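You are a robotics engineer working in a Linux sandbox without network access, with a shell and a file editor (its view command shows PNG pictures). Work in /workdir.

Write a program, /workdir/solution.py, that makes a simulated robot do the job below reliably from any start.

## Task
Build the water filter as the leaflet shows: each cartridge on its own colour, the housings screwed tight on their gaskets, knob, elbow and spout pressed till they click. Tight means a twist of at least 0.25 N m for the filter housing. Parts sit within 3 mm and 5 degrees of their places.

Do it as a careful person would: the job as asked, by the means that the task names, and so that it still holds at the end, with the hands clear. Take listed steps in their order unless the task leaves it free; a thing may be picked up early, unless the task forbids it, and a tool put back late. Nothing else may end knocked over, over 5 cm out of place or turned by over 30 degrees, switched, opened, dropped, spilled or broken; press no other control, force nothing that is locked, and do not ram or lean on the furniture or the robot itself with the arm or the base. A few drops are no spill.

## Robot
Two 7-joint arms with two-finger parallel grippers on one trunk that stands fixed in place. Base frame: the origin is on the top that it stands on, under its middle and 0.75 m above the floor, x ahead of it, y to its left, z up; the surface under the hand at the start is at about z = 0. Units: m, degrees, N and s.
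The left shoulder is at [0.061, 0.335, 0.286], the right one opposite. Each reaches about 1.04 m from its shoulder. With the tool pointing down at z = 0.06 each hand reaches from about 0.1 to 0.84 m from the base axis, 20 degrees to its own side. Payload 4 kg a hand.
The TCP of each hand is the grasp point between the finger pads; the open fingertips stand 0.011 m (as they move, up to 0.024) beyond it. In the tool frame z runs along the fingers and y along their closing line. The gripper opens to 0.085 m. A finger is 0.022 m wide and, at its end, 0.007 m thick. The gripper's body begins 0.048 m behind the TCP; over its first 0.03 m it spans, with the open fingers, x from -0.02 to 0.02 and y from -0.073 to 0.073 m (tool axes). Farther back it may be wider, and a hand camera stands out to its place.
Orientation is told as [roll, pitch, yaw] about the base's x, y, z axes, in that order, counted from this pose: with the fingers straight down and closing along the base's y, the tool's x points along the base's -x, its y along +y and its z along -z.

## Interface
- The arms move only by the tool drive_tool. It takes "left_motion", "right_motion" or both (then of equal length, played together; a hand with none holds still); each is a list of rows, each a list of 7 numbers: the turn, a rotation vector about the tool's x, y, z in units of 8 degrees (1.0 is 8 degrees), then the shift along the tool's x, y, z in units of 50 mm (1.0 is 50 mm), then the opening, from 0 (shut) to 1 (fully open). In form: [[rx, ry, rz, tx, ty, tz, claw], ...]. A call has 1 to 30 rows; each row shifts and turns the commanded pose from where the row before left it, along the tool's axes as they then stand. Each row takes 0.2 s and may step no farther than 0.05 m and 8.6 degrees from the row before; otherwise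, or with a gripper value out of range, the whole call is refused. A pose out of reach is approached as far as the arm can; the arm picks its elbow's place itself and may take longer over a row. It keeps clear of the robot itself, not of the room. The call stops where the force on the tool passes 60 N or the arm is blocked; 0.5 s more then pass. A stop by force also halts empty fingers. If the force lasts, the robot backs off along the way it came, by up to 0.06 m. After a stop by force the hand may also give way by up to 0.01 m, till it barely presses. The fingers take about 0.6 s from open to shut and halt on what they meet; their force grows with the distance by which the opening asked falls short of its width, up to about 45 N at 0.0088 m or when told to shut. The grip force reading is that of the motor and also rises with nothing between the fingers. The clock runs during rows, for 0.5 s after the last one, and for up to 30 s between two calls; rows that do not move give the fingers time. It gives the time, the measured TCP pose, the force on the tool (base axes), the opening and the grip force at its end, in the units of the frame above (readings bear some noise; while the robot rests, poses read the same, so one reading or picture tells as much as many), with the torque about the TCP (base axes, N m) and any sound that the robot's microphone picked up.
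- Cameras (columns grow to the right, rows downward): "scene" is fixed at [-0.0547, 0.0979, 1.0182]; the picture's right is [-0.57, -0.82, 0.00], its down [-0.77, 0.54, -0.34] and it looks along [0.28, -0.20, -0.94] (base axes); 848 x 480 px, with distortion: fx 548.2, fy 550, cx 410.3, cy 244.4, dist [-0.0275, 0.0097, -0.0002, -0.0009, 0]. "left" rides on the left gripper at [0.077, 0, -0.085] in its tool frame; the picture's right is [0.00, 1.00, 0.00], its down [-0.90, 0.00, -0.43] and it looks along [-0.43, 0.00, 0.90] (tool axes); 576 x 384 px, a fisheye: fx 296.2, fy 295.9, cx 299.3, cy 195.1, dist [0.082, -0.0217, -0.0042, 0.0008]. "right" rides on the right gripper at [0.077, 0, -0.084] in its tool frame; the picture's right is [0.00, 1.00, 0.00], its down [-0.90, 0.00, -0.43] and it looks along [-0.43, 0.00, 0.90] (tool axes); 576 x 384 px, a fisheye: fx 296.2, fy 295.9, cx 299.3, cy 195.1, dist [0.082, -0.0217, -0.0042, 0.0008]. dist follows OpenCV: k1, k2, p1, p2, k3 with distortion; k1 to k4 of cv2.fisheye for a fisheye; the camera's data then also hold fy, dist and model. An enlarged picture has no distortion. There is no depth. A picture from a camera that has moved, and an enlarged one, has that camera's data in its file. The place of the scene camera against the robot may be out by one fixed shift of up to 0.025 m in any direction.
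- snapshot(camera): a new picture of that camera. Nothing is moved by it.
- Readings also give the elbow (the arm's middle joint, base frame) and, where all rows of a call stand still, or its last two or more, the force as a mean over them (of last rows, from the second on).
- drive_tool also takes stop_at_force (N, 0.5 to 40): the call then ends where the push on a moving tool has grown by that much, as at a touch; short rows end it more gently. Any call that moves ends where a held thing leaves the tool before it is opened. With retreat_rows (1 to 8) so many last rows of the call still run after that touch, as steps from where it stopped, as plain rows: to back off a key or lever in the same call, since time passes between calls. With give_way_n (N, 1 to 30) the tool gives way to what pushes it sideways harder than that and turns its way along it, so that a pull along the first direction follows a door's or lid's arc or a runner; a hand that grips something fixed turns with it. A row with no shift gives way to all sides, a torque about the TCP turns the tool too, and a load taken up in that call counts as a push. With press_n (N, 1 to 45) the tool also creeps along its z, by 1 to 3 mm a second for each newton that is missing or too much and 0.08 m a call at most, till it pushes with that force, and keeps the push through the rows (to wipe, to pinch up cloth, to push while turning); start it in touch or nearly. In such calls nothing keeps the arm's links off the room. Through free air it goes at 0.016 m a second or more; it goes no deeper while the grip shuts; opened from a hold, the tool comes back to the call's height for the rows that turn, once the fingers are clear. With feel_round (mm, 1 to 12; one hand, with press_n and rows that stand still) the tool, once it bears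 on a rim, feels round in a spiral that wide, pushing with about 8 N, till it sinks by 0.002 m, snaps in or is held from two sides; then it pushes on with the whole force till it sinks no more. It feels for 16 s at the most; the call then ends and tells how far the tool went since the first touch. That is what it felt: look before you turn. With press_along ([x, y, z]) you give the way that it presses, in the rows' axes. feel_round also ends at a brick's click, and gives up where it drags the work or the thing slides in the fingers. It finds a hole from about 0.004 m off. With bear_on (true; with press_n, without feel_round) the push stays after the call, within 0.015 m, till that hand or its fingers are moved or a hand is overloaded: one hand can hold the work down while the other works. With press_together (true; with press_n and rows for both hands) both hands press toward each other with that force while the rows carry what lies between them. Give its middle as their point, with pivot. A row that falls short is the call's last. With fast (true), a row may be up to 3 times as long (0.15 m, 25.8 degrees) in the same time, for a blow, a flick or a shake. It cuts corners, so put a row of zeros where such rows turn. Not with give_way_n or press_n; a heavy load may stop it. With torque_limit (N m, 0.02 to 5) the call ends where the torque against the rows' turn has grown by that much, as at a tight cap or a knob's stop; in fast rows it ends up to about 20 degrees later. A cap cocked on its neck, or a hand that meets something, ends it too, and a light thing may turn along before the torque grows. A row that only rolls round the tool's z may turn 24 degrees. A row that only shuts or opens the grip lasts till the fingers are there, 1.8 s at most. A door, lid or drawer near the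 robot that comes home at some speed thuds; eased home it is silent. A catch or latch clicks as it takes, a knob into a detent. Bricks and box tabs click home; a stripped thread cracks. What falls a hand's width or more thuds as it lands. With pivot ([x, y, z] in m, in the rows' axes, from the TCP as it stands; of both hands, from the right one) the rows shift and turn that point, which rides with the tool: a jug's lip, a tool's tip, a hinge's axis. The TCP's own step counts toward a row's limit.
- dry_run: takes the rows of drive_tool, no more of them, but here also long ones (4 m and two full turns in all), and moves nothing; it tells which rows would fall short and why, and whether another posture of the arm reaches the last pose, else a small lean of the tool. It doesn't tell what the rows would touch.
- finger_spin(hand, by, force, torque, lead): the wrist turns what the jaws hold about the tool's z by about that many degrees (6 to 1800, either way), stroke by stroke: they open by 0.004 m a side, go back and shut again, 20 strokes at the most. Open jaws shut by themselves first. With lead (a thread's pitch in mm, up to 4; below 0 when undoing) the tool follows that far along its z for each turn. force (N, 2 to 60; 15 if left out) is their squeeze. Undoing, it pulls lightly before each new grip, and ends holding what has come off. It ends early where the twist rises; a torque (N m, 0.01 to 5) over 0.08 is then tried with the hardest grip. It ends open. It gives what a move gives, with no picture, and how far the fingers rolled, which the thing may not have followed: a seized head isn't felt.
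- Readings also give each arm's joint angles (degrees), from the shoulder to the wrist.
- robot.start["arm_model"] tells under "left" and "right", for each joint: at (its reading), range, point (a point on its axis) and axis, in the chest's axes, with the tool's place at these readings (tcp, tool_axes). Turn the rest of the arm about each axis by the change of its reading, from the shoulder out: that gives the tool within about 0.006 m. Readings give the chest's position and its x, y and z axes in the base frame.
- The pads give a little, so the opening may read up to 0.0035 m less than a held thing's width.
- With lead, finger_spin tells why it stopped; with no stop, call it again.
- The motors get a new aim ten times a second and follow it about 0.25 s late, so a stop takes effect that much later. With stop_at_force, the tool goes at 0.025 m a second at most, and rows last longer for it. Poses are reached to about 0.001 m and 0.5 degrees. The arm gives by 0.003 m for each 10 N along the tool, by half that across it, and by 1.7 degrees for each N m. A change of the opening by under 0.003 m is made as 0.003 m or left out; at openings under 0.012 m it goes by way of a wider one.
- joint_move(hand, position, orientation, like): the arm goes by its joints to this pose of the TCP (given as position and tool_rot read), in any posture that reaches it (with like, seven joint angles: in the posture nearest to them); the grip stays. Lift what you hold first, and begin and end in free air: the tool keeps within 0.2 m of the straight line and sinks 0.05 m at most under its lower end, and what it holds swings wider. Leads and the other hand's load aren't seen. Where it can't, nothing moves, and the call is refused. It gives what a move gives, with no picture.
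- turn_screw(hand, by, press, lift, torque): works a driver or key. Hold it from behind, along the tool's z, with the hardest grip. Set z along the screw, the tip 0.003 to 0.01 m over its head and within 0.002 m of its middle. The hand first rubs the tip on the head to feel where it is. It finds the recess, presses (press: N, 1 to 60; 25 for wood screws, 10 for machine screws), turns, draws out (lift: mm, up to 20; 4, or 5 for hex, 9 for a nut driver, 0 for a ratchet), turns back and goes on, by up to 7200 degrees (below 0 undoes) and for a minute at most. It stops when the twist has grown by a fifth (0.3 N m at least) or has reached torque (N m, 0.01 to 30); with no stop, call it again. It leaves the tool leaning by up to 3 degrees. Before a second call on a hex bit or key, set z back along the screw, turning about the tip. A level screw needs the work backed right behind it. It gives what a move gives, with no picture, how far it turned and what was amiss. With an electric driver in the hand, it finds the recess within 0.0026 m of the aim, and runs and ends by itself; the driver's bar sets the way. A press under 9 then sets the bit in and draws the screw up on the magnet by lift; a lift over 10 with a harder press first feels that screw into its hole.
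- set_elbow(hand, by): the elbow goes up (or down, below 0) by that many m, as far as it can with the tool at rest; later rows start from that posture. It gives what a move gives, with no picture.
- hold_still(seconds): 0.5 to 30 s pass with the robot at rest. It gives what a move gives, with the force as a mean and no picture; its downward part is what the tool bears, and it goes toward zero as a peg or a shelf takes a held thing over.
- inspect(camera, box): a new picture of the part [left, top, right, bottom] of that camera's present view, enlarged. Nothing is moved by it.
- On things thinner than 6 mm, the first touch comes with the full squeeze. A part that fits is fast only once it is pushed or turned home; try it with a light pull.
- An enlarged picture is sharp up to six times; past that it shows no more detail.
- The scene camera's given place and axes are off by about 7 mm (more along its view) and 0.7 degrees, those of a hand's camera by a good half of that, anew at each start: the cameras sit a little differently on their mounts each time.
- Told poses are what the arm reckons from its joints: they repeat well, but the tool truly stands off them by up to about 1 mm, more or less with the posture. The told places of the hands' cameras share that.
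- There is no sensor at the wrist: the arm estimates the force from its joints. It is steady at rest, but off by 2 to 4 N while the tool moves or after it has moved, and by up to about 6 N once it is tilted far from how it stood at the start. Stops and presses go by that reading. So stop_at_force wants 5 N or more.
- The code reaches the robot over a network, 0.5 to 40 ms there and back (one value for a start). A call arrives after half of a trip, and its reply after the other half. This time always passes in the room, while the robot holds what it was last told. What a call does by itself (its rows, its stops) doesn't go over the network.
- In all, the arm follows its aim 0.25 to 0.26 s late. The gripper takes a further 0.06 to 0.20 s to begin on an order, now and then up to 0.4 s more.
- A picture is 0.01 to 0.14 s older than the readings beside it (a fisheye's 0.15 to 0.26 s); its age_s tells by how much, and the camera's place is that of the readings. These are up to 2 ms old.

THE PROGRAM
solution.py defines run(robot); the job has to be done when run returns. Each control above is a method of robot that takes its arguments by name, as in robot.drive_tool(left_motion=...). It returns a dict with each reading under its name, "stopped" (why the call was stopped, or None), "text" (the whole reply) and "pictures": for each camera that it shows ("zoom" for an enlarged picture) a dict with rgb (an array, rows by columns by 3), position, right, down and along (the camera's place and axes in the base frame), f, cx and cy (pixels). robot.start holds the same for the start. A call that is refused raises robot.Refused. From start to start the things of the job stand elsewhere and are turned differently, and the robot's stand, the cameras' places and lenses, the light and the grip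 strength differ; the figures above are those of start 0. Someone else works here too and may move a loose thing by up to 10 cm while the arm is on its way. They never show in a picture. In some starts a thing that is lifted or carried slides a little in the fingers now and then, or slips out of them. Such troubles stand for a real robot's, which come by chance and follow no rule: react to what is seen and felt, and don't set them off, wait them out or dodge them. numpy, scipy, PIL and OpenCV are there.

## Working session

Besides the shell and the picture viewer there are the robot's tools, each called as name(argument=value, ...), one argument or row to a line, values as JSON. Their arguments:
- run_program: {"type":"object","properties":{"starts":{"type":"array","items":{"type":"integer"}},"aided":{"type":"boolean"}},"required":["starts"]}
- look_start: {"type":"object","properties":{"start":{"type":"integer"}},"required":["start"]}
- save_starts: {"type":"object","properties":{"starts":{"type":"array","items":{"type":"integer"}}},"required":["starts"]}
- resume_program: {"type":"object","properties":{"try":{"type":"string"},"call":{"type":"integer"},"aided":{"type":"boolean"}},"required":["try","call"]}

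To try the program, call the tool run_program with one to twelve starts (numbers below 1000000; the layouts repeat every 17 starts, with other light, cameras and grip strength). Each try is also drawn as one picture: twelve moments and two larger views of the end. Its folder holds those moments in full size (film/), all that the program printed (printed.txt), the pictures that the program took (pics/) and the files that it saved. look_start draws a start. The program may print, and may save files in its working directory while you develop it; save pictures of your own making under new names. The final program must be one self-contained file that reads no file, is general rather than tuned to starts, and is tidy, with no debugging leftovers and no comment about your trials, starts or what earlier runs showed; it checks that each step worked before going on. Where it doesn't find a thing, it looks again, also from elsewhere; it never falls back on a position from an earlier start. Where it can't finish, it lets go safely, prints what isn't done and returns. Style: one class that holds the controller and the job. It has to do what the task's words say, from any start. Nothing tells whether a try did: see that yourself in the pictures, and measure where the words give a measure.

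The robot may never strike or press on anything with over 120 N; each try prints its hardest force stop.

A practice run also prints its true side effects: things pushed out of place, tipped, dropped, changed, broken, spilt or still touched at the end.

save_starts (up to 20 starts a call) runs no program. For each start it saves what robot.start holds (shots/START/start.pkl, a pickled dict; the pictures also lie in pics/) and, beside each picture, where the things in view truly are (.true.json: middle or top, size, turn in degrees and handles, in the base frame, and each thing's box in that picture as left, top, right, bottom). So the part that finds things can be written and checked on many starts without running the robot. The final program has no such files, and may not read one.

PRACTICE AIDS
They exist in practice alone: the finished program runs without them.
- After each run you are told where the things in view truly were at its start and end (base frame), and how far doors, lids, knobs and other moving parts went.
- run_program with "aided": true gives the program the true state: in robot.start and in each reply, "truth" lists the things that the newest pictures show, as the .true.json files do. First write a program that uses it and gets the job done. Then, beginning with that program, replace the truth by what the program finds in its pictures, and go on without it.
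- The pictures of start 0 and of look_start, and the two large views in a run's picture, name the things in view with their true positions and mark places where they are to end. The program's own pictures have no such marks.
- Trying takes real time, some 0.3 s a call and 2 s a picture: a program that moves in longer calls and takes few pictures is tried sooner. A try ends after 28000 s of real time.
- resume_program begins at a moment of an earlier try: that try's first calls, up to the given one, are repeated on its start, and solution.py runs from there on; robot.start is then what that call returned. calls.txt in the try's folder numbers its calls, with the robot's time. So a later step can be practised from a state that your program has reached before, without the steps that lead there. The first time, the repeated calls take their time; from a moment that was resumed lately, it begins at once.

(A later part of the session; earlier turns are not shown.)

```bash
cd /workdir; sed -n 1,170p src/e_job.py; sed -n 320,345p src/e_job.py; sed -n 375,432p src/e_job.py
```

```text
MAX_GOES = 3  # after so many from one pick, the part is taken afresh
DETOUR = 40  # the cost of a stop that doesn't lead straight on to the seat


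def leaflet_steps(base):
    """Parts and seats in the leaflet's order. Gaskets come from the left, and none is carried over a fitted one."""
    from_right = sorted(NECKS, key=lambda neck: (base @ neck)[1, 3])
    return [(ELBOW, INLET), (KNOB, STEM), *product([GASKET], from_right), *product([CARTRIDGE], NECKS),
            *((HOUSING, NECKS[index]) for index in (1, 0, 2)), (SPOUT, OUTLET)]


class FilterBuilder:
    """The controller and the job. A step that goes wrong raises RuntimeError and is tried afresh."""

    def __init__(self, robot):
        self.robot, self.state = robot, dict(robot.start)
        chest = frame(self.state["chest position"], np.array(self.state["chest axes"]).T)
        self.arms = {hand: arm_layout(self.state["arm_model"][hand], chest) for hand in HANDS}
        self.lenses = {hand: self.state["pictures"][hand] for hand in HANDS}
        self.mounts = {hand: inv(self.tool(hand)) @ camera_pose(self.lenses[hand]) for hand in HANDS}
        self.openings = dict.fromkeys(HANDS, FULL_OPENING)
        self.things = [new_thing(COLUMN, shift(*arm.shoulder[:2])) for arm in self.arms.values()]
        self.ground = surroundings(0.38, -0.15)
        self.base, self.load, self.neck_colours = None, None, None
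        self.steps, self.lost, self.failed_poses = leaflet_steps(UPRIGHT), [], []
        self.troubles = RuntimeError, ValueError, robot.Refused
        self.sounds = ""

    # ------------------------------------------------------------ moving

    def call(self, control, **arguments):
        self.state.update(getattr(self.robot, control)(**arguments))
        self.sounds += "".join(line for line in self.state["text"].splitlines() if line.startswith("heard"))
        if self.load:
            thing = self.load
            thing.pose = self.tool(thing.hand) @ thing.grip
            if not self.holds(thing.hand, thing.width):
                self.forget(thing)
                self.release()
                raise RuntimeError("it slipped out of the fingers")

    def tool(self, hand):
        axes = Rotation.from_euler("xyz", self.state[hand + "_tool_rot"], degrees=True).as_matrix()
        return frame(self.state[hand + "_position"], axes) @ DOWN

    def rows(self, hand, rows, **options):
        """Plays rows of six numbers at the present opening, and tells why they were stopped, if they were."""
        motion = [[*map(float, row), self.openings[hand] / FULL_OPENING] for row in rows]
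        self.call("drive_tool", **{hand + "_motion": motion}, **options)
        return self.state["stopped"]

    def drive(self, hand, goal, step=0.025, **options):
        """Moves the tool on a straight line."""
        start = self.tool(hand)
        spin, way = rotation_between(start, goal), goal[:3, 3] - start[:3, 3]
        count = int(np.clip(np.ceil(max(norm(way) / step, norm(spin) / 6)), 1, 30))
        axes = (start @ turn(spin / count, np.arange(count)))[:, :3, :3]
        return self.rows(hand, [[*spin / count / 8, *way @ now / count / 0.05] for now in axes], **options)

    def settle(self, hand, goal, within=0.0007):
        """Goes to a pose that is near and corrects what the arm falls short, but no deeper once it bears down."""
        for _ in range(3):
            tool = self.tool(hand)
            aim = raised(goal, tool[2, 3]) if self.push(hand) > 9 else goal
            if distance(tool, aim) < within and norm(rotation_between(tool, aim)) < 800 * within:
                break
            if self.drive(hand, aim):
                raise RuntimeError(self.state["stopped"])
        if distance(self.tool(hand), goal) > within + 0.002:
            self.failed_poses.append(goal)
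            raise RuntimeError(f"the {hand} hand falls short")

    def lower(self, hand, goal):
        """Goes down between things, ready to stop at a touch."""
        for _ in range(2):
            if not self.drive(hand, goal, step=0.005, stop_at_force=8):
                return
        if distance(self.tool(hand), goal) > 0.002:
            self.failed_poses.append(goal)
            raise RuntimeError(f"the {hand} hand met something")

    def touch_down(self, hand, goal):
        """Creeps toward a pose till something is touched. Sounds count from here on."""
        self.sounds = ""
        self.drive(hand, goal, step=0.001, stop_at_force=7)

    def rise(self, hand, height):
        self.drive(hand, shift(z=height) @ self.tool(hand), step=0.012)

    def push(self, hand):
        return self.state[hand + "_contact_force"][2]

    def ease(self, hand, limit):
        """Takes the push off a hand that bears down with more than a limit."""
        for _ in range(4):
            if self.push(hand) > limit:
                self.rise(hand, (self.push(hand) - limit + 7) / 3500)

    def set_fingers(self, hand, opening):
        if opening != self.openings[hand]:
            self.openings[hand] = opening
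            self.rows(hand, np.zeros((3, 6)))

    def cross(self, hand, goal):
        """Goes up as far as needed, across by the joints, and down to the goal."""
        arm, start, relief = self.arms[hand], self.tool(hand), self.relief(self.load)
        held = body(self.load.kind, self.load.grip)[::11] if self.load and self.load.hand == hand else np.zeros((1, 3))
        cloud = np.vstack([hand_cloud(self.state[hand + "_gripper_width"]), held])

        def free(route, heights, lenient):
            """Whether the route is clear. If lenient, it may come as near to tall things as its ends do."""
            elbows, _, tools = arm_forward(arm, np.linspace(route[:-1], route[1:], 60))
            points, beside = apply(tools, cloud), apply(inv(elbows) @ tools, held)
            under = np.maximum(heights[cells(points)], TRAY_RIM + MARGINS[-1])
            low = points[..., 2] < under
            allowed = max(low[0, 0].sum(), low[-1, -1].sum()) if lenient and (under[low] > TALL).all() else 0
            off_arm = norm(beside - np.clip(beside[..., 2:], -arm.links[0], 0) * Z, axis=-1)
            return low.sum(-1).max() <= allowed and off_arm.min() > UPPER_ARM_ROOM

        swivels = posture(arm, np.array([start, goal]))[1]
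        levels, reaches = np.arange(0.06, 0.52, 0.02), (0, 0.45, 0.3)  # with a reach, the hand is tucked in half way
        choices = sorted(product(levels, reaches, ROUTES), key=lambda way: way[0] + 0.13 * bool(way[1]) + way[2][2])
        self.failed_poses.append(goal)  # until it is reached
        for level, reach, (margin, lenient, _) in choices:
            limits = relief[MARGINS.index(margin)], lenient
            (first, last), room = arm_inverse(arm, raised(np.array([start, goal]), level), swivels)
            route = [first, tuck(arm, (first + last) / 2, reach, level), last] if reach else [first, last]
            if room[1] > -5 and (room[0] > -10 or level < start[2, 3]) and free(route, *limits):
                if distance(self.tool(hand), raised(start, level)) > 0.003 and self.drive(hand, raised(start, level)):
                    raise RuntimeError(self.state["stopped"])
                route[0] = np.array(self.state[hand + "_joint angles"])
                if free(route, *limits):
                    break
        else:
            raise RuntimeError(f"there is no free way for the {hand} hand")
        for first, last in zip(route, route[1:]):
            self.swing(hand, first, last)
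        self.settle(hand, goal, 0.005)
        self.failed_poses.pop()

    def swing(self, hand, first, last):
        """Goes from one posture to another; by halves, if the move is far, strays from its line or is refused."""
        poses = arm_forward(self.arms[hand], np.linspace(first, last, 30))[2]
        path, span = poses[:, :3, 3], abs(last - first).max()
        bow, sag = abs(path - np.linspace(path[0], path[-1], 30)).max(), path[[0, -1], 2].min() - path[:, 2].min()
        if bow < 0.12 and sag < 0.03 and span < 120:
            angles = Rotation.from_matrix((poses[-1] @ DOWN)[:3, :3]).as_euler("xyz", degrees=True)
            with suppress(self.robot.Refused):
                self.call("joint_move", hand=hand, position=path[-1].tolist(), orientation=angles.tolist(),
                          like=last.tolist())
                if self.state["stopped"]:
                    raise RuntimeError(self.state["stopped"])
                return
            if span < 15:
                return self.settle(hand, poses[-1], 0.02)
        self.swing(hand, first, (first + last) / 2)
        self.swing(hand, (first + last) / 2, last)

    def park(self, hand):
        if distance(self.tool(hand), RESTS[hand]) > 0.02:
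            self.cross(hand, RESTS[hand])

    def travel(self, hand, goal):
        self.park(HANDS[hand == "left"])
        self.cross(hand, goal)

    # ------------------------------------------------------------ planning

                return self.look(hand, *ball)
        return None

    def missing(self, kind):
        return kind.count - sum(thing.kind is kind for thing in self.things)

    def loose(self, *kinds):
        return [thing for kind in kinds for thing in self.things if thing.kind is kind and thing.seat is None]

    def bare_spots(self):
        """A few places where the pictures show nothing but table or tray."""
        spots, heights = [], self.relief()[-1]
        for station in STATIONS:
            view = self.overlook(nearer_hand(station), station)
            if view:
                places = lattice((0.14, -0.62, 0), (0.5, 0.3, 0), 0.01)
                room = sample(bare_room(view), pixels(view, places)[None])[0] * view.camera[2, 3] / view.f
                for place in places[np.argsort(-room)[:np.sum(room > 0.06)]]:
                    if heights[cells(place)] < 0 and all(norm(place - spot) > 0.1 for spot in spots):
                        spots.append(place)
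            if len(spots) > 3:
                break
        return spots

    def places(self, low, high, step):
        """A grid of places between two corners on which a part may rest: on a tray or the table, or on the base."""
            apart = all(distance(tray.pose, pose) > 0.19 for tray in self.loose(TRAY))
            if score > TRAY.sure and laden and apart and not clashes(TRAY, pose, self.things):
                self.things.append(new_thing(TRAY, pose))

    def review(self, view):
        """Measures the trays afresh, and forgets the parts that are gone from their places in a view."""
        for tray in self.loose(TRAY):
            if in_picture(view, tray.pose[:3, 3], -0.2):
                self.follow(tray, view)
        for thing in self.loose(*PARTS):
            shown, kind, pose = [self.veiled(view, thing)], thing.kind, thing.pose
            in_sight = match(shown, kind.wires, pose, 0, lambda view, points: 1)[0] > 0.9
            if in_sight and likeness(shown, kind, pose) < 0.12 and likeness(shown, kind, pose, 0) < 0.35:
                self.forget(thing)

    def recover(self, views, tour):
        """Looks for fallen parts in the newest view, also in their sockets.

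        With each tour they are sought higher up, and odd colours and places that have misled before count for less.
        """
        def doubt(kind, pose):
            errors = sum(thing.kind is kind and distance(thing.pose, pose) < 0.012 for thing in self.lost)
            return 0.05 * max(errors - 1, 0) * strictness

        strictness = 1 / (1 + tour)
        for kind in filter(self.missing, PARTS):
            shown, found = [self.veiled(view) for view in views], self.sightings(views, kind, kind.rests, 0.012 * tour)
            found = [leaning(shown, kind, pose, strictness) for score, pose in found[:6] if score > 0.4 * kind.sure]
            found = [(score, pose) for score, pose in found if not clashes(kind, pose, self.things)]
            for seat in [seat for due, seat in self.steps if kind is due is self.steps[0][0]]:
                found += search(shown, kind, self.base.pose @ seat @ lifts(kind))[:1]
            for score, pose in ranked((score - doubt(kind, pose), pose) for score, pose in found):
                if score > kind.sure and self.missing(kind) and not clashes(kind, pose, self.loose(kind)):
                    self.locate(self.note(kind, pose, views[-1]), views[-1], strictness)

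    def locate(self, thing, view, strictness):
        """Measures a fallen thing from two sides, as it may lie otherwise than it seemed, or lean on something."""
        kind, centre = thing.kind, middle(thing.kind, thing.pose)
        views = (self.overlook(nearer_hand(centre), centre + aside * Y, 0, 0.27, thing) for aside in (0.07, -0.07))
        views = [self.veiled(near, thing) for near in views if near] or [self.veiled(view, thing)]
        ray = view.camera[:3, 3] - centre
        nearer = shift(*np.outer(np.arange(-0.008, 0.025, 0.002), ray / ray[2]).T)
        places = self.places(centre - 0.02, centre + 0.02, kind.step)
        starts = [thing.pose] + [pose for rest in kind.rests[kind.propped:]
                                 for _, pose in search(views, kind, rest_poses(kind, rest, places, kind.step))[:1]]
        fits = (best_fit(views, outline(kind, start), [(start, (0.003, 0.003, 0.003, 2, 2, 5)),
                                                       (nearer @ start, (0.004, 0.004, 0.003, 25, 25, 10))])
                for start in starts)
        poses = [pose for score, pose in fits if score and body(kind, pose)[:, 2].min() > -0.004]
        scores = [likeness(views, kind, pose, strictness) for pose in poses]
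        if max(scores, default=0) < 0.8 * kind.sure:
            return self.forget(thing)
        thing.pose = right_way_up(views, kind, poses[np.argmax(scores)])
        front = (body(kind, thing.pose) @ (1, 0, -1 / LEAFLET_SLOPE)).max() + 0.004  # the leaflet stands behind it
        beside = abs(GRID[1] - centre[1]) < 0.13
        self.ground[beside] = np.minimum(self.ground, surroundings(front, centre[1]))[beside]

    def survey(self):
```

```bash
cd /workdir; cat /tmp/a1.py; cat dev/r.sh; grep -n "def project" -A28 src/b_wire.py; grep -n "def match" -A25 src/b_wire.py; grep -n "best_fit" dev/debug.py
```

```text
import re
for run in sorted(glob.glob('/workdir/runs/043*')+glob.glob('/workdir/runs/037*')):
    run=os.path.basename(run); L=[(int(m[1]),float(m[2]),np.array([float(x) for x in m[3].split()]),l) for l in open(f'/workdir/runs/{run}/log.txt') if (m:=re.search(r'follow base #(\d+) (\S+) True d \((.*?)\|',l))]
    for i,(n,s,d,l) in enumerate(L):
        if norm(d[:2])>2.5:
            v=fitview(run,n); F=v.F; model=F['model'].astype(float)
            tight=best_fit([v],model,[(F['prior'],(0.001,0.001,0.0003,0.1,0.1,0.5))])[0]
            seen=project(v,model,inv(v.camera)@F['prior']).seen.sum()
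            if s>tight+.05: print(run,n,'d',d[:2],'seen',seen,'tight %.2f wide %.2f'%(tight,s),'gain pts %.1f'%((s-tight)*seen),'next',[q[2][:2].tolist() for q in L[i+1:i+3]])
#!/bin/bash
cd /workdir; cat src/[a-e]_*.py dev/tools.py $1 > /tmp/_t.py; shift; python3 /tmp/_t.py "$@"
47:def project(view, model, poses):
48-    """How a model's points show in a view, for poses in the camera's frame."""
49-    model, poses = model.astype(poses.dtype), poses.reshape(-1, 4, 4)
50-    back, origin = poses[:, :3, :3].transpose(0, 2, 1), poses[:, None, :3, 3]
51-    points, tangents = model[:, :3] @ back + origin, model[:, 3:6] @ back
52-    eye = -(origin @ poses[:, :3, :3])[:, 0]
53-    seen = np.zeros(points.shape[:2], bool)
54-    for normals in (model[:, 6:9], model[:, 9:12]):
55-        seen |= eye @ normals.T > (model[:, :3] * normals).sum(1)
56-    seen |= ~model[:, 6:12].any(1)
57-    rounded = model[:, 12] != 0
58-    if rounded.any():
59-        side = np.cross(tangents[:, rounded], points[:, rounded])
60-        size = np.sqrt(np.maximum((side * side).sum(-1) - model[rounded, 12] ** 2, 1e-8))
61-        side *= (np.sign(model[rounded, 12]) / size)[..., None]
62-        points[:, rounded] += side * abs(model[rounded, 12:])
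63-        side = side @ poses[:, :3, :3]
64-        seen[:, rounded] = np.minimum(*((side * model[rounded, k:k + 3]).sum(-1) for k in (6, 9))) > -0.05
65-    depth = np.maximum(points[..., 2], 0.01)
66-    flat = points[..., :2] / depth[..., None]
67-    at = flat * view.f + view.centre.astype(poses.dtype)
68-    height, width = view.rgb.shape[:2]
69-    cells = (np.clip(at[..., 1] + 0.5, 0, height - 1).astype(np.int32) * width
70-             + np.clip(at[..., 0] + 0.5, 0, width - 1).astype(np.int32))
71-    return Record(at=at, tangents=tangents[..., :2] - flat * tangents[..., 2:], depth=depth, cells=cells,
72-                  facing=seen, seen=seen & (depth < view.veil.take(cells)))
73-
74-
75-def nearest_edges(view, at, normals, span):
152:def match(views, model, poses, slack, gain=None, share=0.8):
153-    """For many poses, the mean gain of the model's points: by default, for lying within slack of an edge.
154-
155-    Where less than this share of the points is in sight, the rest of the share counts as missed.
156-    """
157-    poses = poses.reshape(-1, 4, 4)
158-    middles = apply(poses, model[:, :3].mean(0))
159-    hits, count, whole = np.zeros((3, len(poses)))
160-    for view in views:
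161-        inside = np.flatnonzero(in_picture(view, middles, 0.1))
162-        if not len(inside):
163-            continue
164-        reach = int(np.clip(slack * view.f / np.median(norm(middles[inside] - view.camera[:3, 3], axis=1)), 2, 30))
165-        for batch in np.array_split(inside, 1 + len(inside) * len(model) // 50000):
166-            shown = project(view, model, (inv(view.camera) @ poses[batch]).astype(np.float32))
167-            if gain:
168-                gains = gain(view, shown)
169-            else:
170-                way = np.arctan2(shown.tangents[..., 1], shown.tangents[..., 0]) * (12 / np.pi) + 24
171-                gains = edge_map(view, reach).take(way.astype(np.int32) % 12 * view.veil.size + shown.cells) / 100
172-            hits[batch] += (shown.seen * gains).sum(1)
173-            count[batch] += shown.seen.sum(1)
174-            whole[batch] = np.maximum(whole[batch], shown.facing.sum(1))
175-    return hits / np.maximum(count, share * whole + 0.01)
176-
177-
13:_bf = best_fit
14:def best_fit(views, model, guesses, pivot=None):
```

```bash
cd /workdir; sed -i "s#glob.glob('/workdir/runs/037\*')#glob.glob('/workdir/runs/040*')#" /tmp/a1.py; sed -i "s#    run=os.path.basename(run); L=#    if not os.path.exists(run+'/fits.pkl') or not os.path.exists(run+'/log.txt'): continue\n    run=os.path.basename(run); L=#" /tmp/a1.py; timeout 200 dev/r.sh /tmp/a1.py
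```

```text
040_start100 183 d [-2.5 -0.5] seen 56 tight 0.21 wide 0.65 gain pts 24.4 next [[-0.3, -0.1], [-0.2, 0.0]]
040_start102 104 d [-6.9  1.1] seen 33 tight 0.00 wide 0.82 gain pts 27.1 next [[5.5, 0.9], [-0.4, 1.8]]
040_start102 106 d [5.5 0.9] seen 111 tight 0.38 wide 0.71 gain pts 36.4 next [[-0.4, 1.8], [-0.2, -0.6]]
040_start104 130 d [5.6 5.3] seen 1 tight 0.00 wide 0.29 gain pts 0.3 next [[0.8, -8.0], [13.7, -1.4]]
040_start104 132 d [ 0.8 -8. ] seen 22 tight 0.00 wide 0.31 gain pts 6.8 next [[13.7, -1.4], [-19.6, 4.8]]
040_start104 133 d [13.7 -1.4] seen 15 tight 0.26 wide 0.44 gain pts 2.7 next [[-19.6, 4.8], [-0.5, -0.5]]
040_start104 135 d [-19.6   4.8] seen 77 tight 0.00 wide 0.62 gain pts 47.7 next [[-0.5, -0.5], [0.8, -0.4]]
040_start105 128 d [-2.5 -0.5] seen 43 tight 0.40 wide 0.64 gain pts 10.5 next [[0.2, -0.4], [0.0, 0.0]]
040_start107 101 d [8.6 3.8] seen 17 tight 0.38 wide 0.56 gain pts 3.1 next [[-8.6, -4.1], [0.4, -0.6]]
040_start107 102 d [-8.6 -4.1] seen 22 tight 0.35 wide 0.43 gain pts 1.8 next [[0.4, -0.6], [-0.2, 0.8]]
040_start108 88 d [-2.9  0.1] seen 27 tight 0.00 wide 0.74 gain pts 20.0 next [[-0.1, 1.9], [0.5, -0.1]]
040_start108 102 d [ 0.2 -4.9] seen 24 tight 0.46 wide 0.55 gain pts 2.1 next [[-0.9, 3.1], [-0.1, 1.8]]
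040_start108 106 d [-0.9  3.1] seen 56 tight 0.44 wide 0.73 gain pts 16.2 next [[-0.1, 1.8], [0.1, 0.0]]
040_start108 136 d [-0.  -9.1] seen 7 tight 0.43 wide 0.65 gain pts 1.5 next [[0.7, 0.1], [-0.3, -0.2]]
040_start108 141 d [-0.5  7.4] seen 72 tight 0.23 wide 0.73 gain pts 36.3 next [[-1.2, -2.1], [0.7, -0.0]]
040_start97 150 d [ 0.5 -2.7] seen 77 tight 0.40 wide 0.71 gain pts 23.6 next [[-0.2, 0.6], [0.1, 0.2]]
043_start109 93 d [-5.7  2.1] seen 59 tight 0.21 wide 0.66 gain pts 26.7 next [[0.8, -0.7], [0.4, 0.0]]
043_start109 116 d [-2.3 -1.5] seen 37 tight 0.00 wide 0.70 gain pts 25.9 next [[0.1, 0.2], [-0.2, -0.0]]
043_start110 92 d [-4.2  1.4] seen 58 tight 0.25 wide 0.62 gain pts 21.5 next [[-0.0, 0.1], [0.4, -0.3]]
043_start110 116 d [-2.3 -1.7] seen 36 tight 0.22 wide 0.73 gain pts 18.3 next [[0.4, 0.4], [0.6, 0.3]]
043_start111 109 d [-2.3 -2.4] seen 75 tight 0.24 wide 0.69 gain pts 34.1 next [[0.4, 0.3], [-0.4, -0.1]]
043_start112 93 d [-2.5  1.3] seen 64 tight 0.26 wide 0.60 gain pts 22.0 next [[0.8, -0.1], [-0.6, 0.0]]
043_start113 75 d [8.8 4.1] seen 16 tight 0.54 wide 0.65 gain pts 1.8 next [[-0.0, 0.0], [0.3, -0.1]]
043_start113 107 d [-6.1  0.2] seen 5 tight 0.00 wide 0.62 gain pts 3.1 next [[5.9, -0.4], [-0.8, 0.8]]
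043_start113 109 d [ 5.9 -0.4] seen 43 tight 0.00 wide 0.42 gain pts 18.1 next [[-0.8, 0.8], [1.0, 0.7]]
043_start117 1 d [-1.8  3.4] seen 272 tight 0.32 wide 0.74 gain pts 115.5 next [[-0.6, -0.5], [-0.1, 0.1]]
043_start119 93 d [-0.6  3.7] seen 35 tight 0.00 wide 0.82 gain pts 28.7 next [[-0.3, 0.4], [-1.5, -0.7]]
043_start119 108 d [1.5 2.1] seen 55 tight 0.26 wide 0.66 gain pts 21.8 next [[0.5, -0.2], [-0.1, -0.4]]
043_start120 1 d [-4.2 -0.9] seen 252 tight 0.28 wide 0.76 gain pts 120.1 next [[-0.1, -0.4], [-0.1, -0.0]]
```

```bash
cd /workdir; grep -n "^SHOWS\|^FINE" src/*.py; grep -n "follow(self.base" -B6 -A6 src/e_job.py; sed -n 566,760p src/e_job.py
```

```text
src/b_wire.py:8:SHOWS = 0.2  # the least score of a thing that is looked at from near by
src/b_wire.py:10:FINE = np.array([0.003, 0.003, 0.003, 5, 5, 5])  # how far a fit to the nearest edges can carry a pose
455-        hand = hand or (HANDS[self.load.hand == "left"] if self.load else nearer_hand(near))
456-        kind = self.base.kind if self.base else BASE
457-        fitted = [placed(thing.seat, thing.kind.wires) for thing in self.things if thing.seat is not None]
458-        kind = Record(**{**vars(kind), "wires": np.vstack([kind.wires, *fitted])})
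459-        for spot in near + [(0, 0, 0), (0, -0.12, 0), (0, 0.14, 0), (0.08, 0, 0), (0, 0.3, 0)]:
460-            view = self.overlook(hand, spot)
461:            if view and self.base and self.follow(self.base, view, 0.02):
462-                return view
463-            places = spot + lattice((-0.16, -0.16, 0), (0.16, 0.16, 0), kind.step)
464-            poses = rest_poses(kind, UPRIGHT, places, kind.step)
465-            for score, pose in search([view], kind, poses)[:1] if view else ():
466-                if score > kind.sure:
467-                    if not self.base:
--
546-        self.lost.append(thing)
547-
548-    def examine(self, thing, hand, seat):
549-        """Looks at the base and at a part that was let go over a seat: in its socket, or else somewhere near."""
550-        kind = thing.kind
551-        view = self.look(hand, middle(kind, thing.pose), 0.07 + 0.3 * kind.top)
552:        self.follow(self.base, view, 0.018)
553-        homes = self.base.pose @ seat @ lifts(kind)
554-        if kind is GASKET:
555-            astray = homes[3:], (0.005, 0.005, 0.002, 26, 26, 4)
556-        else:
557-            poses = shift(z=-self.offset(thing, seat)[2, 3]) @ lifts(kind) @ thing.pose
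558-            astray = poses[:, None] @ turn(Z, np.arange(-30, 31, 3) * (not kind.round)), (0.002, 0.002, 0.002, 3, 3, 4)
--
733-                self.lower(hand, tool_at(height))
734-            centre = apply(self.base.pose @ seat, (DECK + middle(kind, thing.pose)[2]) / 2 * Z)
735-            view = self.look(hand, centre, radius + 0.3 * kind.top)
736-            if not self.follow_load(view):
737-                raise RuntimeError(f"the {kind.name} doesn't show in the hand")
738-            due = not thing.goes and in_picture(view, apply(self.base.pose @ seat, DECK * Z))
739:            if not self.follow(self.base, view) and due:
740-                raise RuntimeError("the base doesn't show where it was")
741-            self.settle(hand, tool_at(height))
742-        if kind is GASKET:
743-            self.hook(hand, self.base.pose @ seat @ shift(z=RIM), tool_at(RIM))
744-        else:
745-            self.let_in(seat, tool_at)
    # ------------------------------------------------------------ handling

    def holds(self, hand, width):
        slack = self.state[hand + "_gripper_width"] - width
        return -0.004 < slack < 0.003 and "left the tool" not in self.state["text"]

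    def straddle(self, thing, hand, grasp, width):
        """Brings the open fingers down round a thing, looking at it before and after."""
        kind, near = thing.kind, grasp @ shift(z=-thing.kind.standoff)
        top = body(kind, thing.pose)[:, 2].max()
        lift = shift(z=max(top + 0.015 - apply(thing.pose @ near, hand_cloud(width))[:, 2].min(), 0))

        def check(*leeway):
            if not self.follow(thing, self.look(hand, middle(kind, thing.pose), kind.radius + 0.02), *leeway):
                self.failed_poses.append(self.tool(hand))
                self.forget(thing)
                raise RuntimeError(f"the {kind.name} isn't where it was")

        spin = 10
        if kind is SPOUT and lean(thing.pose) < 30:  # its heading shows best from high over its back
            view = self.overlook(hand, apply(thing.pose, -0.035 * Y), 0, 0.34, thing)
            spin = 0.1 if view and self.follow(thing, view) else spin
        self.travel(hand, lift @ thing.pose @ near)
        self.set_fingers(hand, width + kind.room)
        check(0.012, spin)
        self.settle(hand, lift @ thing.pose @ near)
        if kind.standoff:
            self.lower(hand, thing.pose @ near)
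        try:
            self.lower(hand, thing.pose @ grasp)
            check(0.004, spin / 10)
            self.settle(hand, thing.pose @ grasp)
        except RuntimeError:
            self.back_off(hand, kind)
            raise

    def back_off(self, hand, kind):
        if kind.standoff:
            self.drive(hand, self.tool(hand) @ shift(z=-kind.standoff), step=0.007)

    def pick(self, plan):
        thing, hand, kind = plan.thing, plan.hand, plan.thing.kind
        self.straddle(thing, hand, plan.grasp, plan.width)
        if kind is GASKET:  # the fingertips go down to what it lies on
            self.drive(hand, shift(z=-0.002) @ self.tool(hand), step=0.001, stop_at_force=6)
            self.ease(hand, 9)
        self.failed_poses.append(self.tool(hand))  # until the thing is up
        self.set_fingers(hand, kind.squeeze)
        if not self.holds(hand, plan.width):
            self.set_fingers(hand, plan.width + kind.room)
            self.back_off(hand, kind)
            self.forget(thing)
            raise RuntimeError("the fingers missed it")
        grip = inv(self.tool(hand)) @ thing.pose
        off = apply(grip, plan.grasp[:3, 3])
        thing.grip = shift(y=-off[1], z=-off[2] - 0.0006 if kind is GASKET else 0) @ grip
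        thing.hand, thing.width, thing.origin, self.load = hand, plan.width, thing.pose, thing
        thing.picks, thing.goes = thing.picks + 1, 0 if plan.stop is None else MAX_GOES
        if kind.stem and lean(thing.pose) < 9 and thing.pose[2, 3] < 0.01:
            self.draw_out()
        else:
            self.lift(0.03)
        self.failed_poses.pop()

    def drag(self, thing):
        """Draws a thing that can't be grasped toward the open, with the shut fingertips resting on its top."""
        points, relief = body(thing.kind, thing.pose), self.relief(thing)
        top = points[points[:, 2] > points[:, 2].max() - 0.003].mean(0)
        tips, ways = shift(*top) @ FINGERTIPS, shift(*0.035 * turn(Z, ROUND[::3])[:, :3, 0].T)
        swept = np.linspace(points[None], apply(ways, points), 4)
        costs = np.array([min(self.grasp_costs(thing, way @ thing.pose).min(), DETOUR) for way in ways])
        for heights, weight in zip(relief, (300, 20, 10, 5, 5)):
            costs += weight * (heights[cells(swept)] > swept[..., 2] + 0.002).mean((0, 2))
        for arm in self.arms.values():  # it is cramped near a shoulder
            costs += 200 * np.maximum(0.33 - norm((apply(ways, top) - arm.shoulder)[:, :2], axis=1), 0)
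        hand, way, *style = self.cheapest([[self.strain(hand, np.array([tips, way @ tips]), 0, relief).sum(0) + cost
                                            for way, cost in zip(ways, costs)] for hand in HANDS])
        tip = tips[tuple(style)]
        self.travel(hand, shift(z=0.03) @ tip)
        self.set_fingers(hand, 0)
        self.settle(hand, shift(z=0.008) @ tip)
        self.touch_down(hand, shift(z=-0.004) @ tip)
        self.rise(hand, max(self.push(hand) - 5, 0) / 3000)
        self.drive(hand, ways[way] @ self.tool(hand), step=0.004, stop_at_force=10)
        self.rise(hand, 0.03)
        thing.pose = ways[way] @ thing.pose
        self.forget(thing)

    def lift(self, height):
        if self.drive(self.load.hand, shift(z=height) @ self.tool(self.load.hand), step=0.005, stop_at_force=20):
            self.release()
            raise RuntimeError("it doesn't come up")

    def draw_out(self):
        """Stands the held part up in its holder and lifts it out. If the stem jams, the holder comes along."""
        thing, hand = self.load, self.load.hand
        waist = shift(*apply(thing.pose, 0.008 * Z)) @ turn(Z, heading(thing.pose[:, 0]))
        thing.origin = waist @ shift(z=-0.008)
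        if not self.holder_at(thing.origin):
            self.things.append(new_thing(HOLDERS[thing.kind.name], thing.origin))
        for tilt in (0, 1.5, -1.5, 0.5):
            tool = waist @ turn(X, tilt) @ shift(z=-0.008) @ inv(thing.grip)
            self.lower(hand, tool)
            self.lift(0.045)
            if self.follow(self.holder_at(thing.origin), self.look(hand, waist[:3, 3], 0.04), 0.006):
                return

    def release(self):
        thing, self.load = self.load, None
        self.set_fingers(thing.hand, thing.width + thing.kind.room)
        self.back_off(thing.hand, thing.kind)

    def best_spin(self, goal):
        """How the held thing, if it is round, is best turned about its axis to be put at a pose."""
        thing = self.load
        spins = turn(Z, np.arange(0, 360, 5) if thing.kind.round else np.zeros(1))
        cost = self.strain(thing.hand, goal @ spins @ inv(thing.grip), thing.width, self.relief(thing, goal))
        if not np.isfinite(cost.min()):
            raise RuntimeError(f"the {thing.kind.name} can't be put there as it is held")
        return spins[cost.argmin()]

    def set_down(self, pose):
        """Puts the held thing down on the table or a tray, or back into its holder.

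        If it touches too soon it is lifted again; in the end it is let go all the same, and looked for afresh.
        """
        thing, hand, holder = self.load, self.load.hand, self.holder_at(pose)
        self.travel(hand, shift(z=0.04) @ pose @ inv(thing.grip))
        view = self.look(hand, middle(thing.kind, thing.pose) - 0.015 * Z, thing.kind.radius + 0.035)
        shows = self.follow_load(view)
        if holder and self.follow(holder, view):
            pose = frame(holder.pose[:3, 3], pose[:3, :3])
        if shows:
            self.settle(hand, shift(z=0.025) @ pose @ inv(thing.grip))
        self.drive(hand, shift(z=-0.002) @ pose @ inv(thing.grip), step=0.001, stop_at_force=6)
        if holder and thing.pose[2, 3] > pose[2, 3] + 0.008:
            self.feel(hand)
        down = thing.pose[2, 3] < pose[2, 3] + 0.008
        if not down and thing.goes <= MAX_GOES:
            self.rise(hand, 0.02)
            raise RuntimeError(f"the {thing.kind.name} can't be put down there")
        self.release()
        if not (down and shows):
            self.forget(thing)
        elif holder:
            thing.pose = pose @ thing.kind.rests[0]

    def feel(self, hand):
        """Feels round for the hole whose rim the held part stands on, and tells whether it sank."""
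        down = -self.tool(hand)[2, :3]
        return "sank" in (self.rows(hand, np.zeros((2, 6)), press_n=10, feel_round=4, press_along=down.tolist()) or "")

    def offset(self, thing, seat):
        """A thing's pose as seen from a seat."""
        return inv(self.base.pose @ seat) @ thing.pose

    def insert(self, seat):
        """Lines the held part up over its seat, lets it in and, if it snaps, presses it home."""
        thing, hand, kind = self.load, self.load.hand, self.load.kind
        spin = self.best_spin(self.base.pose @ seat @ shift(z=kind.mouth if kind is GASKET else kind.home))

        def tool_at(height):
            return self.base.pose @ seat @ shift(z=height) @ spin @ inv(thing.grip)

        self.travel(hand, tool_at(kind.hover))
        for height, radius in ((kind.hover, 0.11), (kind.mouth + 0.007, 0.07)):
            if height < kind.hover:
                self.lower(hand, tool_at(height))
            centre = apply(self.base.pose @ seat, (DECK + middle(kind, thing.pose)[2]) / 2 * Z)
            view = self.look(hand, centre, radius + 0.3 * kind.top)
            if not self.follow_load(view):
                raise RuntimeError(f"the {kind.name} doesn't show in the hand")
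            due = not thing.goes and in_picture(view, apply(self.base.pose @ seat, DECK * Z))
            if not self.follow(self.base, view) and due:
                raise RuntimeError("the base doesn't show where it was")
            self.settle(hand, tool_at(height))
        if kind is GASKET:
            self.hook(hand, self.base.pose @ seat @ shift(z=RIM), tool_at(RIM))
        else:
            self.let_in(seat, tool_at)
        self.release()
        self.rise(hand, 0.03 + kind.standoff)
        self.examine(thing, hand, seat)

    def let_in(self, seat, tool_at):
        """Lowers the held part into its socket, feeling for that if it stops on the rim."""
        thing, hand, kind = self.load, self.load.hand, self.load.kind
        bottom = THREAD_START if kind is HOUSING else kind.home

        def outside():
            return self.offset(thing, seat)[2, 3] > (kind.mouth + bottom) / 2

        self.touch_down(hand, tool_at(bottom - 0.001))
        sank = outside() and self.feel(hand)
        if kind.snaps and (sank or not outside()):
```

```bash
cd /workdir; sed -n 760,960p src/e_job.py; sed -n 8,22p dev/debug.py
```

```text
        if kind.snaps and (sank or not outside()):
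            thing.fast = self.press(hand, tool_at(bottom - 0.004)[2, 3]) == "clicked"
        if outside() and not thing.fast and not (kind is HOUSING and sank):
            self.rise(hand, 0.025)
            raise RuntimeError(f"the {kind.name} doesn't go in")

    def hook(self, hand, rim, level):
        """Dips the gasket's far side behind a neck's rim and draws it up to the neck, so that it can drop over it.

        At the tool pose level the gasket would lie right on the rim.
        """
        near = rim @ turn(Z, heading((inv(rim) @ level)[:3, 3])) @ shift(x=0.024)
        for along, height in ((-0.0012, 0.0035), (-0.0012, 0.002), (0.001, 0.0018)):
            self.drive(hand, near @ shift(x=along, z=height) @ turn(Y, -4.5) @ inv(near) @ level, step=0.002)

    def press(self, hand, floor):
        """Pushes straight down, harder and harder, takes the push off again, and tells what ended it."""
        def outcome():
            if "snap" in self.sounds or "click" in self.sounds:
                return "clicked"
            return "firm" if self.push(hand) > 48 else "low" if self.tool(hand)[2, 3] < floor else None

        for _ in range(25):
            if outcome() or self.drive(hand, shift(z=-0.0018) @ self.tool(hand), step=0.001):
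                break
        ending = outcome()
        self.ease(hand, 7)
        return ending

    def push_home(self, thing, seat):
        """Presses on a part's peak with the shut fingertips. If it was home already, it stays down without a click."""
        kind = thing.kind
        tips, relief = shift(y=kind.peak, z=kind.top) @ FINGERTIPS, self.relief(thing, thing.pose)
        hand, style, spin = self.cheapest([self.strain(hand, thing.pose @ tips, 0, relief) for hand in HANDS])
        tip = tips[style, spin]
        self.travel(hand, shift(z=0.02) @ thing.pose @ tip)
        self.set_fingers(hand, 0)
        self.examine(thing, hand, seat)
        self.settle(hand, shift(z=0.008) @ thing.pose @ tip)
        self.touch_down(hand, shift(z=-0.003) @ thing.pose @ tip)
        ending = self.press(hand, self.tool(hand)[2, 3] - 0.01)
        thing.fast = ending == "clicked"
        self.rise(hand, 0.03)
        self.set_fingers(hand, 0.05)
        self.examine(thing, hand, seat)
        thing.fast |= ending == "firm" and self.in_place(thing, seat)

    def strip_down(self, thing, seat):
        """Pushes a gasket that is stuck on a neck down to the deck, with a fingertip on either side of the neck.

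        If it hangs steeply, one fingertip first draws its high side off the rim, from within.
        """
        opening = 0.051
        tips = turn(Z, ROUND) @ DOWN @ shift(z=-fingertip(opening))

        def tools_at(height, aside=0):
            downhill = thing.pose[:2, 2] * (0.004 + aside / max(norm(thing.pose[:2, 2]), 0.01))
            return shift(*downhill) @ self.base.pose @ seat @ shift(z=height) @ tips

        relief = self.relief(thing, self.base.pose @ seat)
        hand, spin = self.cheapest([self.strain(hand, tools_at(DECK + 0.013), opening, relief) + (hand != thing.hand)
                                    + 15 * abs(tools_at(0)[:, :3, 0] @ thing.pose[:3, 2]) for hand in HANDS])
        self.travel(hand, tools_at(RIM + 0.02)[spin])
        self.set_fingers(hand, opening)
        self.examine(thing, hand, seat)
        if lean(thing.pose) > 12:
            self.settle(hand, tools_at(RIM + 0.007, 0.014)[spin])
            self.settle(hand, tools_at(RIM + 0.0012, 0.014)[spin])
            self.drive(hand, tools_at(RIM + 0.0012, 0.007)[spin], step=0.0007, stop_at_force=6)
            self.rise(hand, 0.006)
        self.settle(hand, tools_at(RIM + 0.007)[spin])
        self.touch_down(hand, tools_at(DECK + 0.003)[spin])
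        self.press(hand, tools_at(DECK + 0.004)[spin][2, 3])
        self.rise(hand, 0.04)
        self.examine(thing, hand, seat)

    def screw(self, thing, seat, sense):
        """Turns a housing from above, stroke by stroke: down till it is tight, or (sense -1) a full turn back."""
        thing.pose = frame(thing.pose[:3, 3], self.base.pose[:3, :3])
        relief, width = self.relief(thing, thing.pose), HOUSING.widths[0]
        grips = grasps(width, [0.074], [0], ROUND)[0].poses
        sweeps = thing.pose @ grips[:, None] @ turn(Z, sense * np.linspace(0, STROKE, 7))
        costs = [self.strain(hand, sweeps, width, relief) + (arm_inverse(self.arms[hand], sweeps)[0][..., 6] / 50) ** 2
                 + (hand != thing.hand) / 2 for hand in HANDS]  # far from its middle, the wrist rolls less truly
        hand, first = self.cheapest(np.max(costs, axis=2))
        self.straddle(thing, hand, grips[first], width)
        start, thing.fast = self.tool(hand), False
        for _ in range(16 if sense > 0 else 3):
            self.call("finger_spin", hand=hand, by=sense * STROKE, force=30, lead=sense * 1000 * PITCH,
                      torque=TIGHT if sense > 0 else 2 * TIGHT)
            if self.state["stopped"]:
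                thing.fast = sense > 0 and "torque asked for" in self.state["stopped"]
                break
            height = max(self.tool(hand)[2, 3] - start[2, 3], HOUSING.home - THREAD_START - 0.001)
            self.drive(hand, shift(z=height) @ start)
        self.rows(hand, np.zeros((3, 6)))
        self.rise(hand, 0.03)
        self.examine(thing, hand, seat)

    # ------------------------------------------------------------ the job

    def entered(self, thing, seat):
        """Whether a part is in its socket, if perhaps not all the way."""
        pose, kind = self.offset(thing, seat), thing.kind
        return thing.fast or (norm(pose[:2, 3]) < 0.005 and pose[2, 3] < kind.mouth - 0.001
                              and lean(pose) < (30 if kind is GASKET else 12))

    def in_place(self, thing, seat):
        pose = self.offset(thing, seat)
        return (norm(pose[:2, 3]) < (0.005 if thing.fast else 0.003) and abs(pose[2, 3] - thing.kind.home) < 0.003
                and lean(pose) < 4.5)

    def askew(self, thing, seat):
        return 0 if thing.kind.round else abs(heading(self.offset(thing, seat)[:, 0]))

    def seated(self, thing, seat):
        if thing.kind.snaps:
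            return thing.fast
        return self.in_place(thing, seat) and (thing.fast or thing.kind is not HOUSING)

    def stays(self, thing, seat):
        """Whether a part is to be brought home from where it is: while there is hope, or as it can't be taken off."""
        straight = self.askew(thing, seat) < 3 + thing.picks // 2
        hopeful = thing.kind is not CARTRIDGE and thing.goes < MAX_GOES and straight
        caught = thing.kind is HOUSING or thing.kind is GASKET and self.offset(thing, seat)[2, 3] < RIM - 0.007
        return self.seated(thing, seat) or (hopeful or caught) and self.entered(thing, seat)

    def candidates(self, kind, seat):
        """The loose parts that may go on a seat: for a cartridge, the one whose colour matches the neck's."""
        loose = self.loose(kind)
        if kind is not CARTRIDGE:
            near = [thing for thing in loose if norm(self.offset(thing, seat)[:2, 3]) < 0.04]
            return near or [thing for thing in loose if not any(self.entered(thing, neck) for neck in NECKS)] or loose
        first = [neck is seat for neck in NECKS].index(True)
        return min(permutations(loose), key=lambda order: sum(
            norm(thing.colour - colour) for thing, colour in zip(order, self.neck_colours[first:])))[:1]

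    def attempt(self, kind, seat, troubled):
        """One go at fitting a part, from whatever state the goes before left. Tells whether it is done."""
        if self.load and self.load.goes >= MAX_GOES:
            self.set_down(self.load.origin)
        if troubled and not self.find_base():
            raise RuntimeError("the base isn't found")
        if not self.load:
            self.survey()
        thing = self.load or next((thing for thing in self.candidates(kind, seat) if self.stays(thing, seat)), None)
        if not thing:
            goal = self.base.pose @ seat @ shift(z=kind.mouth if kind is GASKET else kind.home)
            plan = self.choose(self.candidates(kind, seat), goal)
            thing = plan.thing
            if np.isinf(plan.cost) or plan.cost > DETOUR + 30 and lean(thing.pose) > 45:
                self.drag(thing)
                return False
            self.pick(plan)
            if plan.stop is not None:
                self.set_down(plan.stop @ self.best_spin(plan.stop))
                return False
        if self.load:
            self.insert(seat)
        if self.stays(thing, seat) and not self.seated(thing, seat):
            self.bring_home(thing, seat)
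        if not self.seated(thing, seat):
            raise RuntimeError(f"the {kind.name} doesn't sit right")
        self.attach(thing, seat)
        return True

    def bring_home(self, thing, seat):
        thing.goes += 1
        if thing.kind is HOUSING:
            if thing.fast and self.offset(thing, seat)[2, 3] > HOUSING.home + 0.003:  # it binds before it is down
                self.screw(thing, seat, -1)
            self.screw(thing, seat, 1)
        elif thing.kind is GASKET:
            self.strip_down(thing, seat)
        elif thing.kind.snaps:
            self.push_home(thing, seat)

    def attach(self, thing, seat):
        """Counts a fitted part to the base, whose own edges it now covers."""
        kind, wires, askew = thing.kind, self.base.kind.wires, self.askew(thing, seat)
        if askew > 5:
            print(f"The {kind.name} is fast, but seems to point {askew:.0f} degrees aside.")
        thing.seat = seat @ shift(z=kind.home)
        self.move_base(self.base.pose)
        if kind is not GASKET:
            covered = norm(wires[:, :2] - seat[:2, 3], axis=1) < (0.026 if kind is HOUSING else 0.02)
            self.base.kind = Record(**{**vars(BASE), "wires": wires[~covered], "contrasts": [], "sure": 0.3})

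    def install(self, kind, seat):
        troubled = False
        for _ in range(16):
            try:
                if self.attempt(kind, seat, troubled):
                    return
            except self.troubles as trouble:
                print(f"{kind.name}: {trouble}")
                troubled = True
                if self.load:
                    self.load.goes += 1
        raise RuntimeError(f"the {kind.name} couldn't be fitted")

def _ps(p): return '(%.1f %.1f %.1f|%.1f %.1f %.1f)' % (*p[:3, 3] * 1e3, *Rotation.from_matrix(p[:3, :3]).as_rotvec(degrees=True))
def _draw(view, model, pose, text):
    im = view.rgb[:, :, ::-1].astype(np.uint8).copy(); q = project(view, model, inv(view.camera) @ pose)
    for u in q.at[0][q.seen[0]]: cv2.circle(im, (int(u[0] * 16), int(u[1] * 16)), 16, (0, 255, 255), -1, cv2.LINE_AA, 4)
    _S.n += 1; cv2.putText(im, '%d %s' % (_S.n, text), (5, 22), 0, .7, (255, 255, 255), 2); cv2.imwrite('fit%03d.jpg' % _S.n, im)
_bf = best_fit
def best_fit(views, model, guesses, pivot=None):
    view = views[-1]; guesses = list(guesses); s, p = out = _bf(views, model, guesses, pivot); name = _S.name; poses = guesses[0][0]
    if p is None: p = poses.reshape(-1, 4, 4)[len(poses.reshape(-1,4,4))//2]
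    if len(model) < 9: return out
    _draw(view, model, p, '%s %.2f' % (name, s)); _S.prev = _S.last; _S.last = '#%d %.2f' % (_S.n, s)
    _S.fits.append(dict(n=_S.n, pic=view.pic, name=name, camera=view.camera, tool=view.tool, pose=p, score=s, veil=cv2.imencode('.png', np.uint16(np.minimum(view.veil, 6) * 1e4))[1], model=model.astype(np.float32), prior=poses.reshape(-1,4,4)[len(poses.reshape(-1,4,4))//2]))
    return out
def _wrap(name, before=None, after=None):
    f = getattr(FilterBuilder, name)
```

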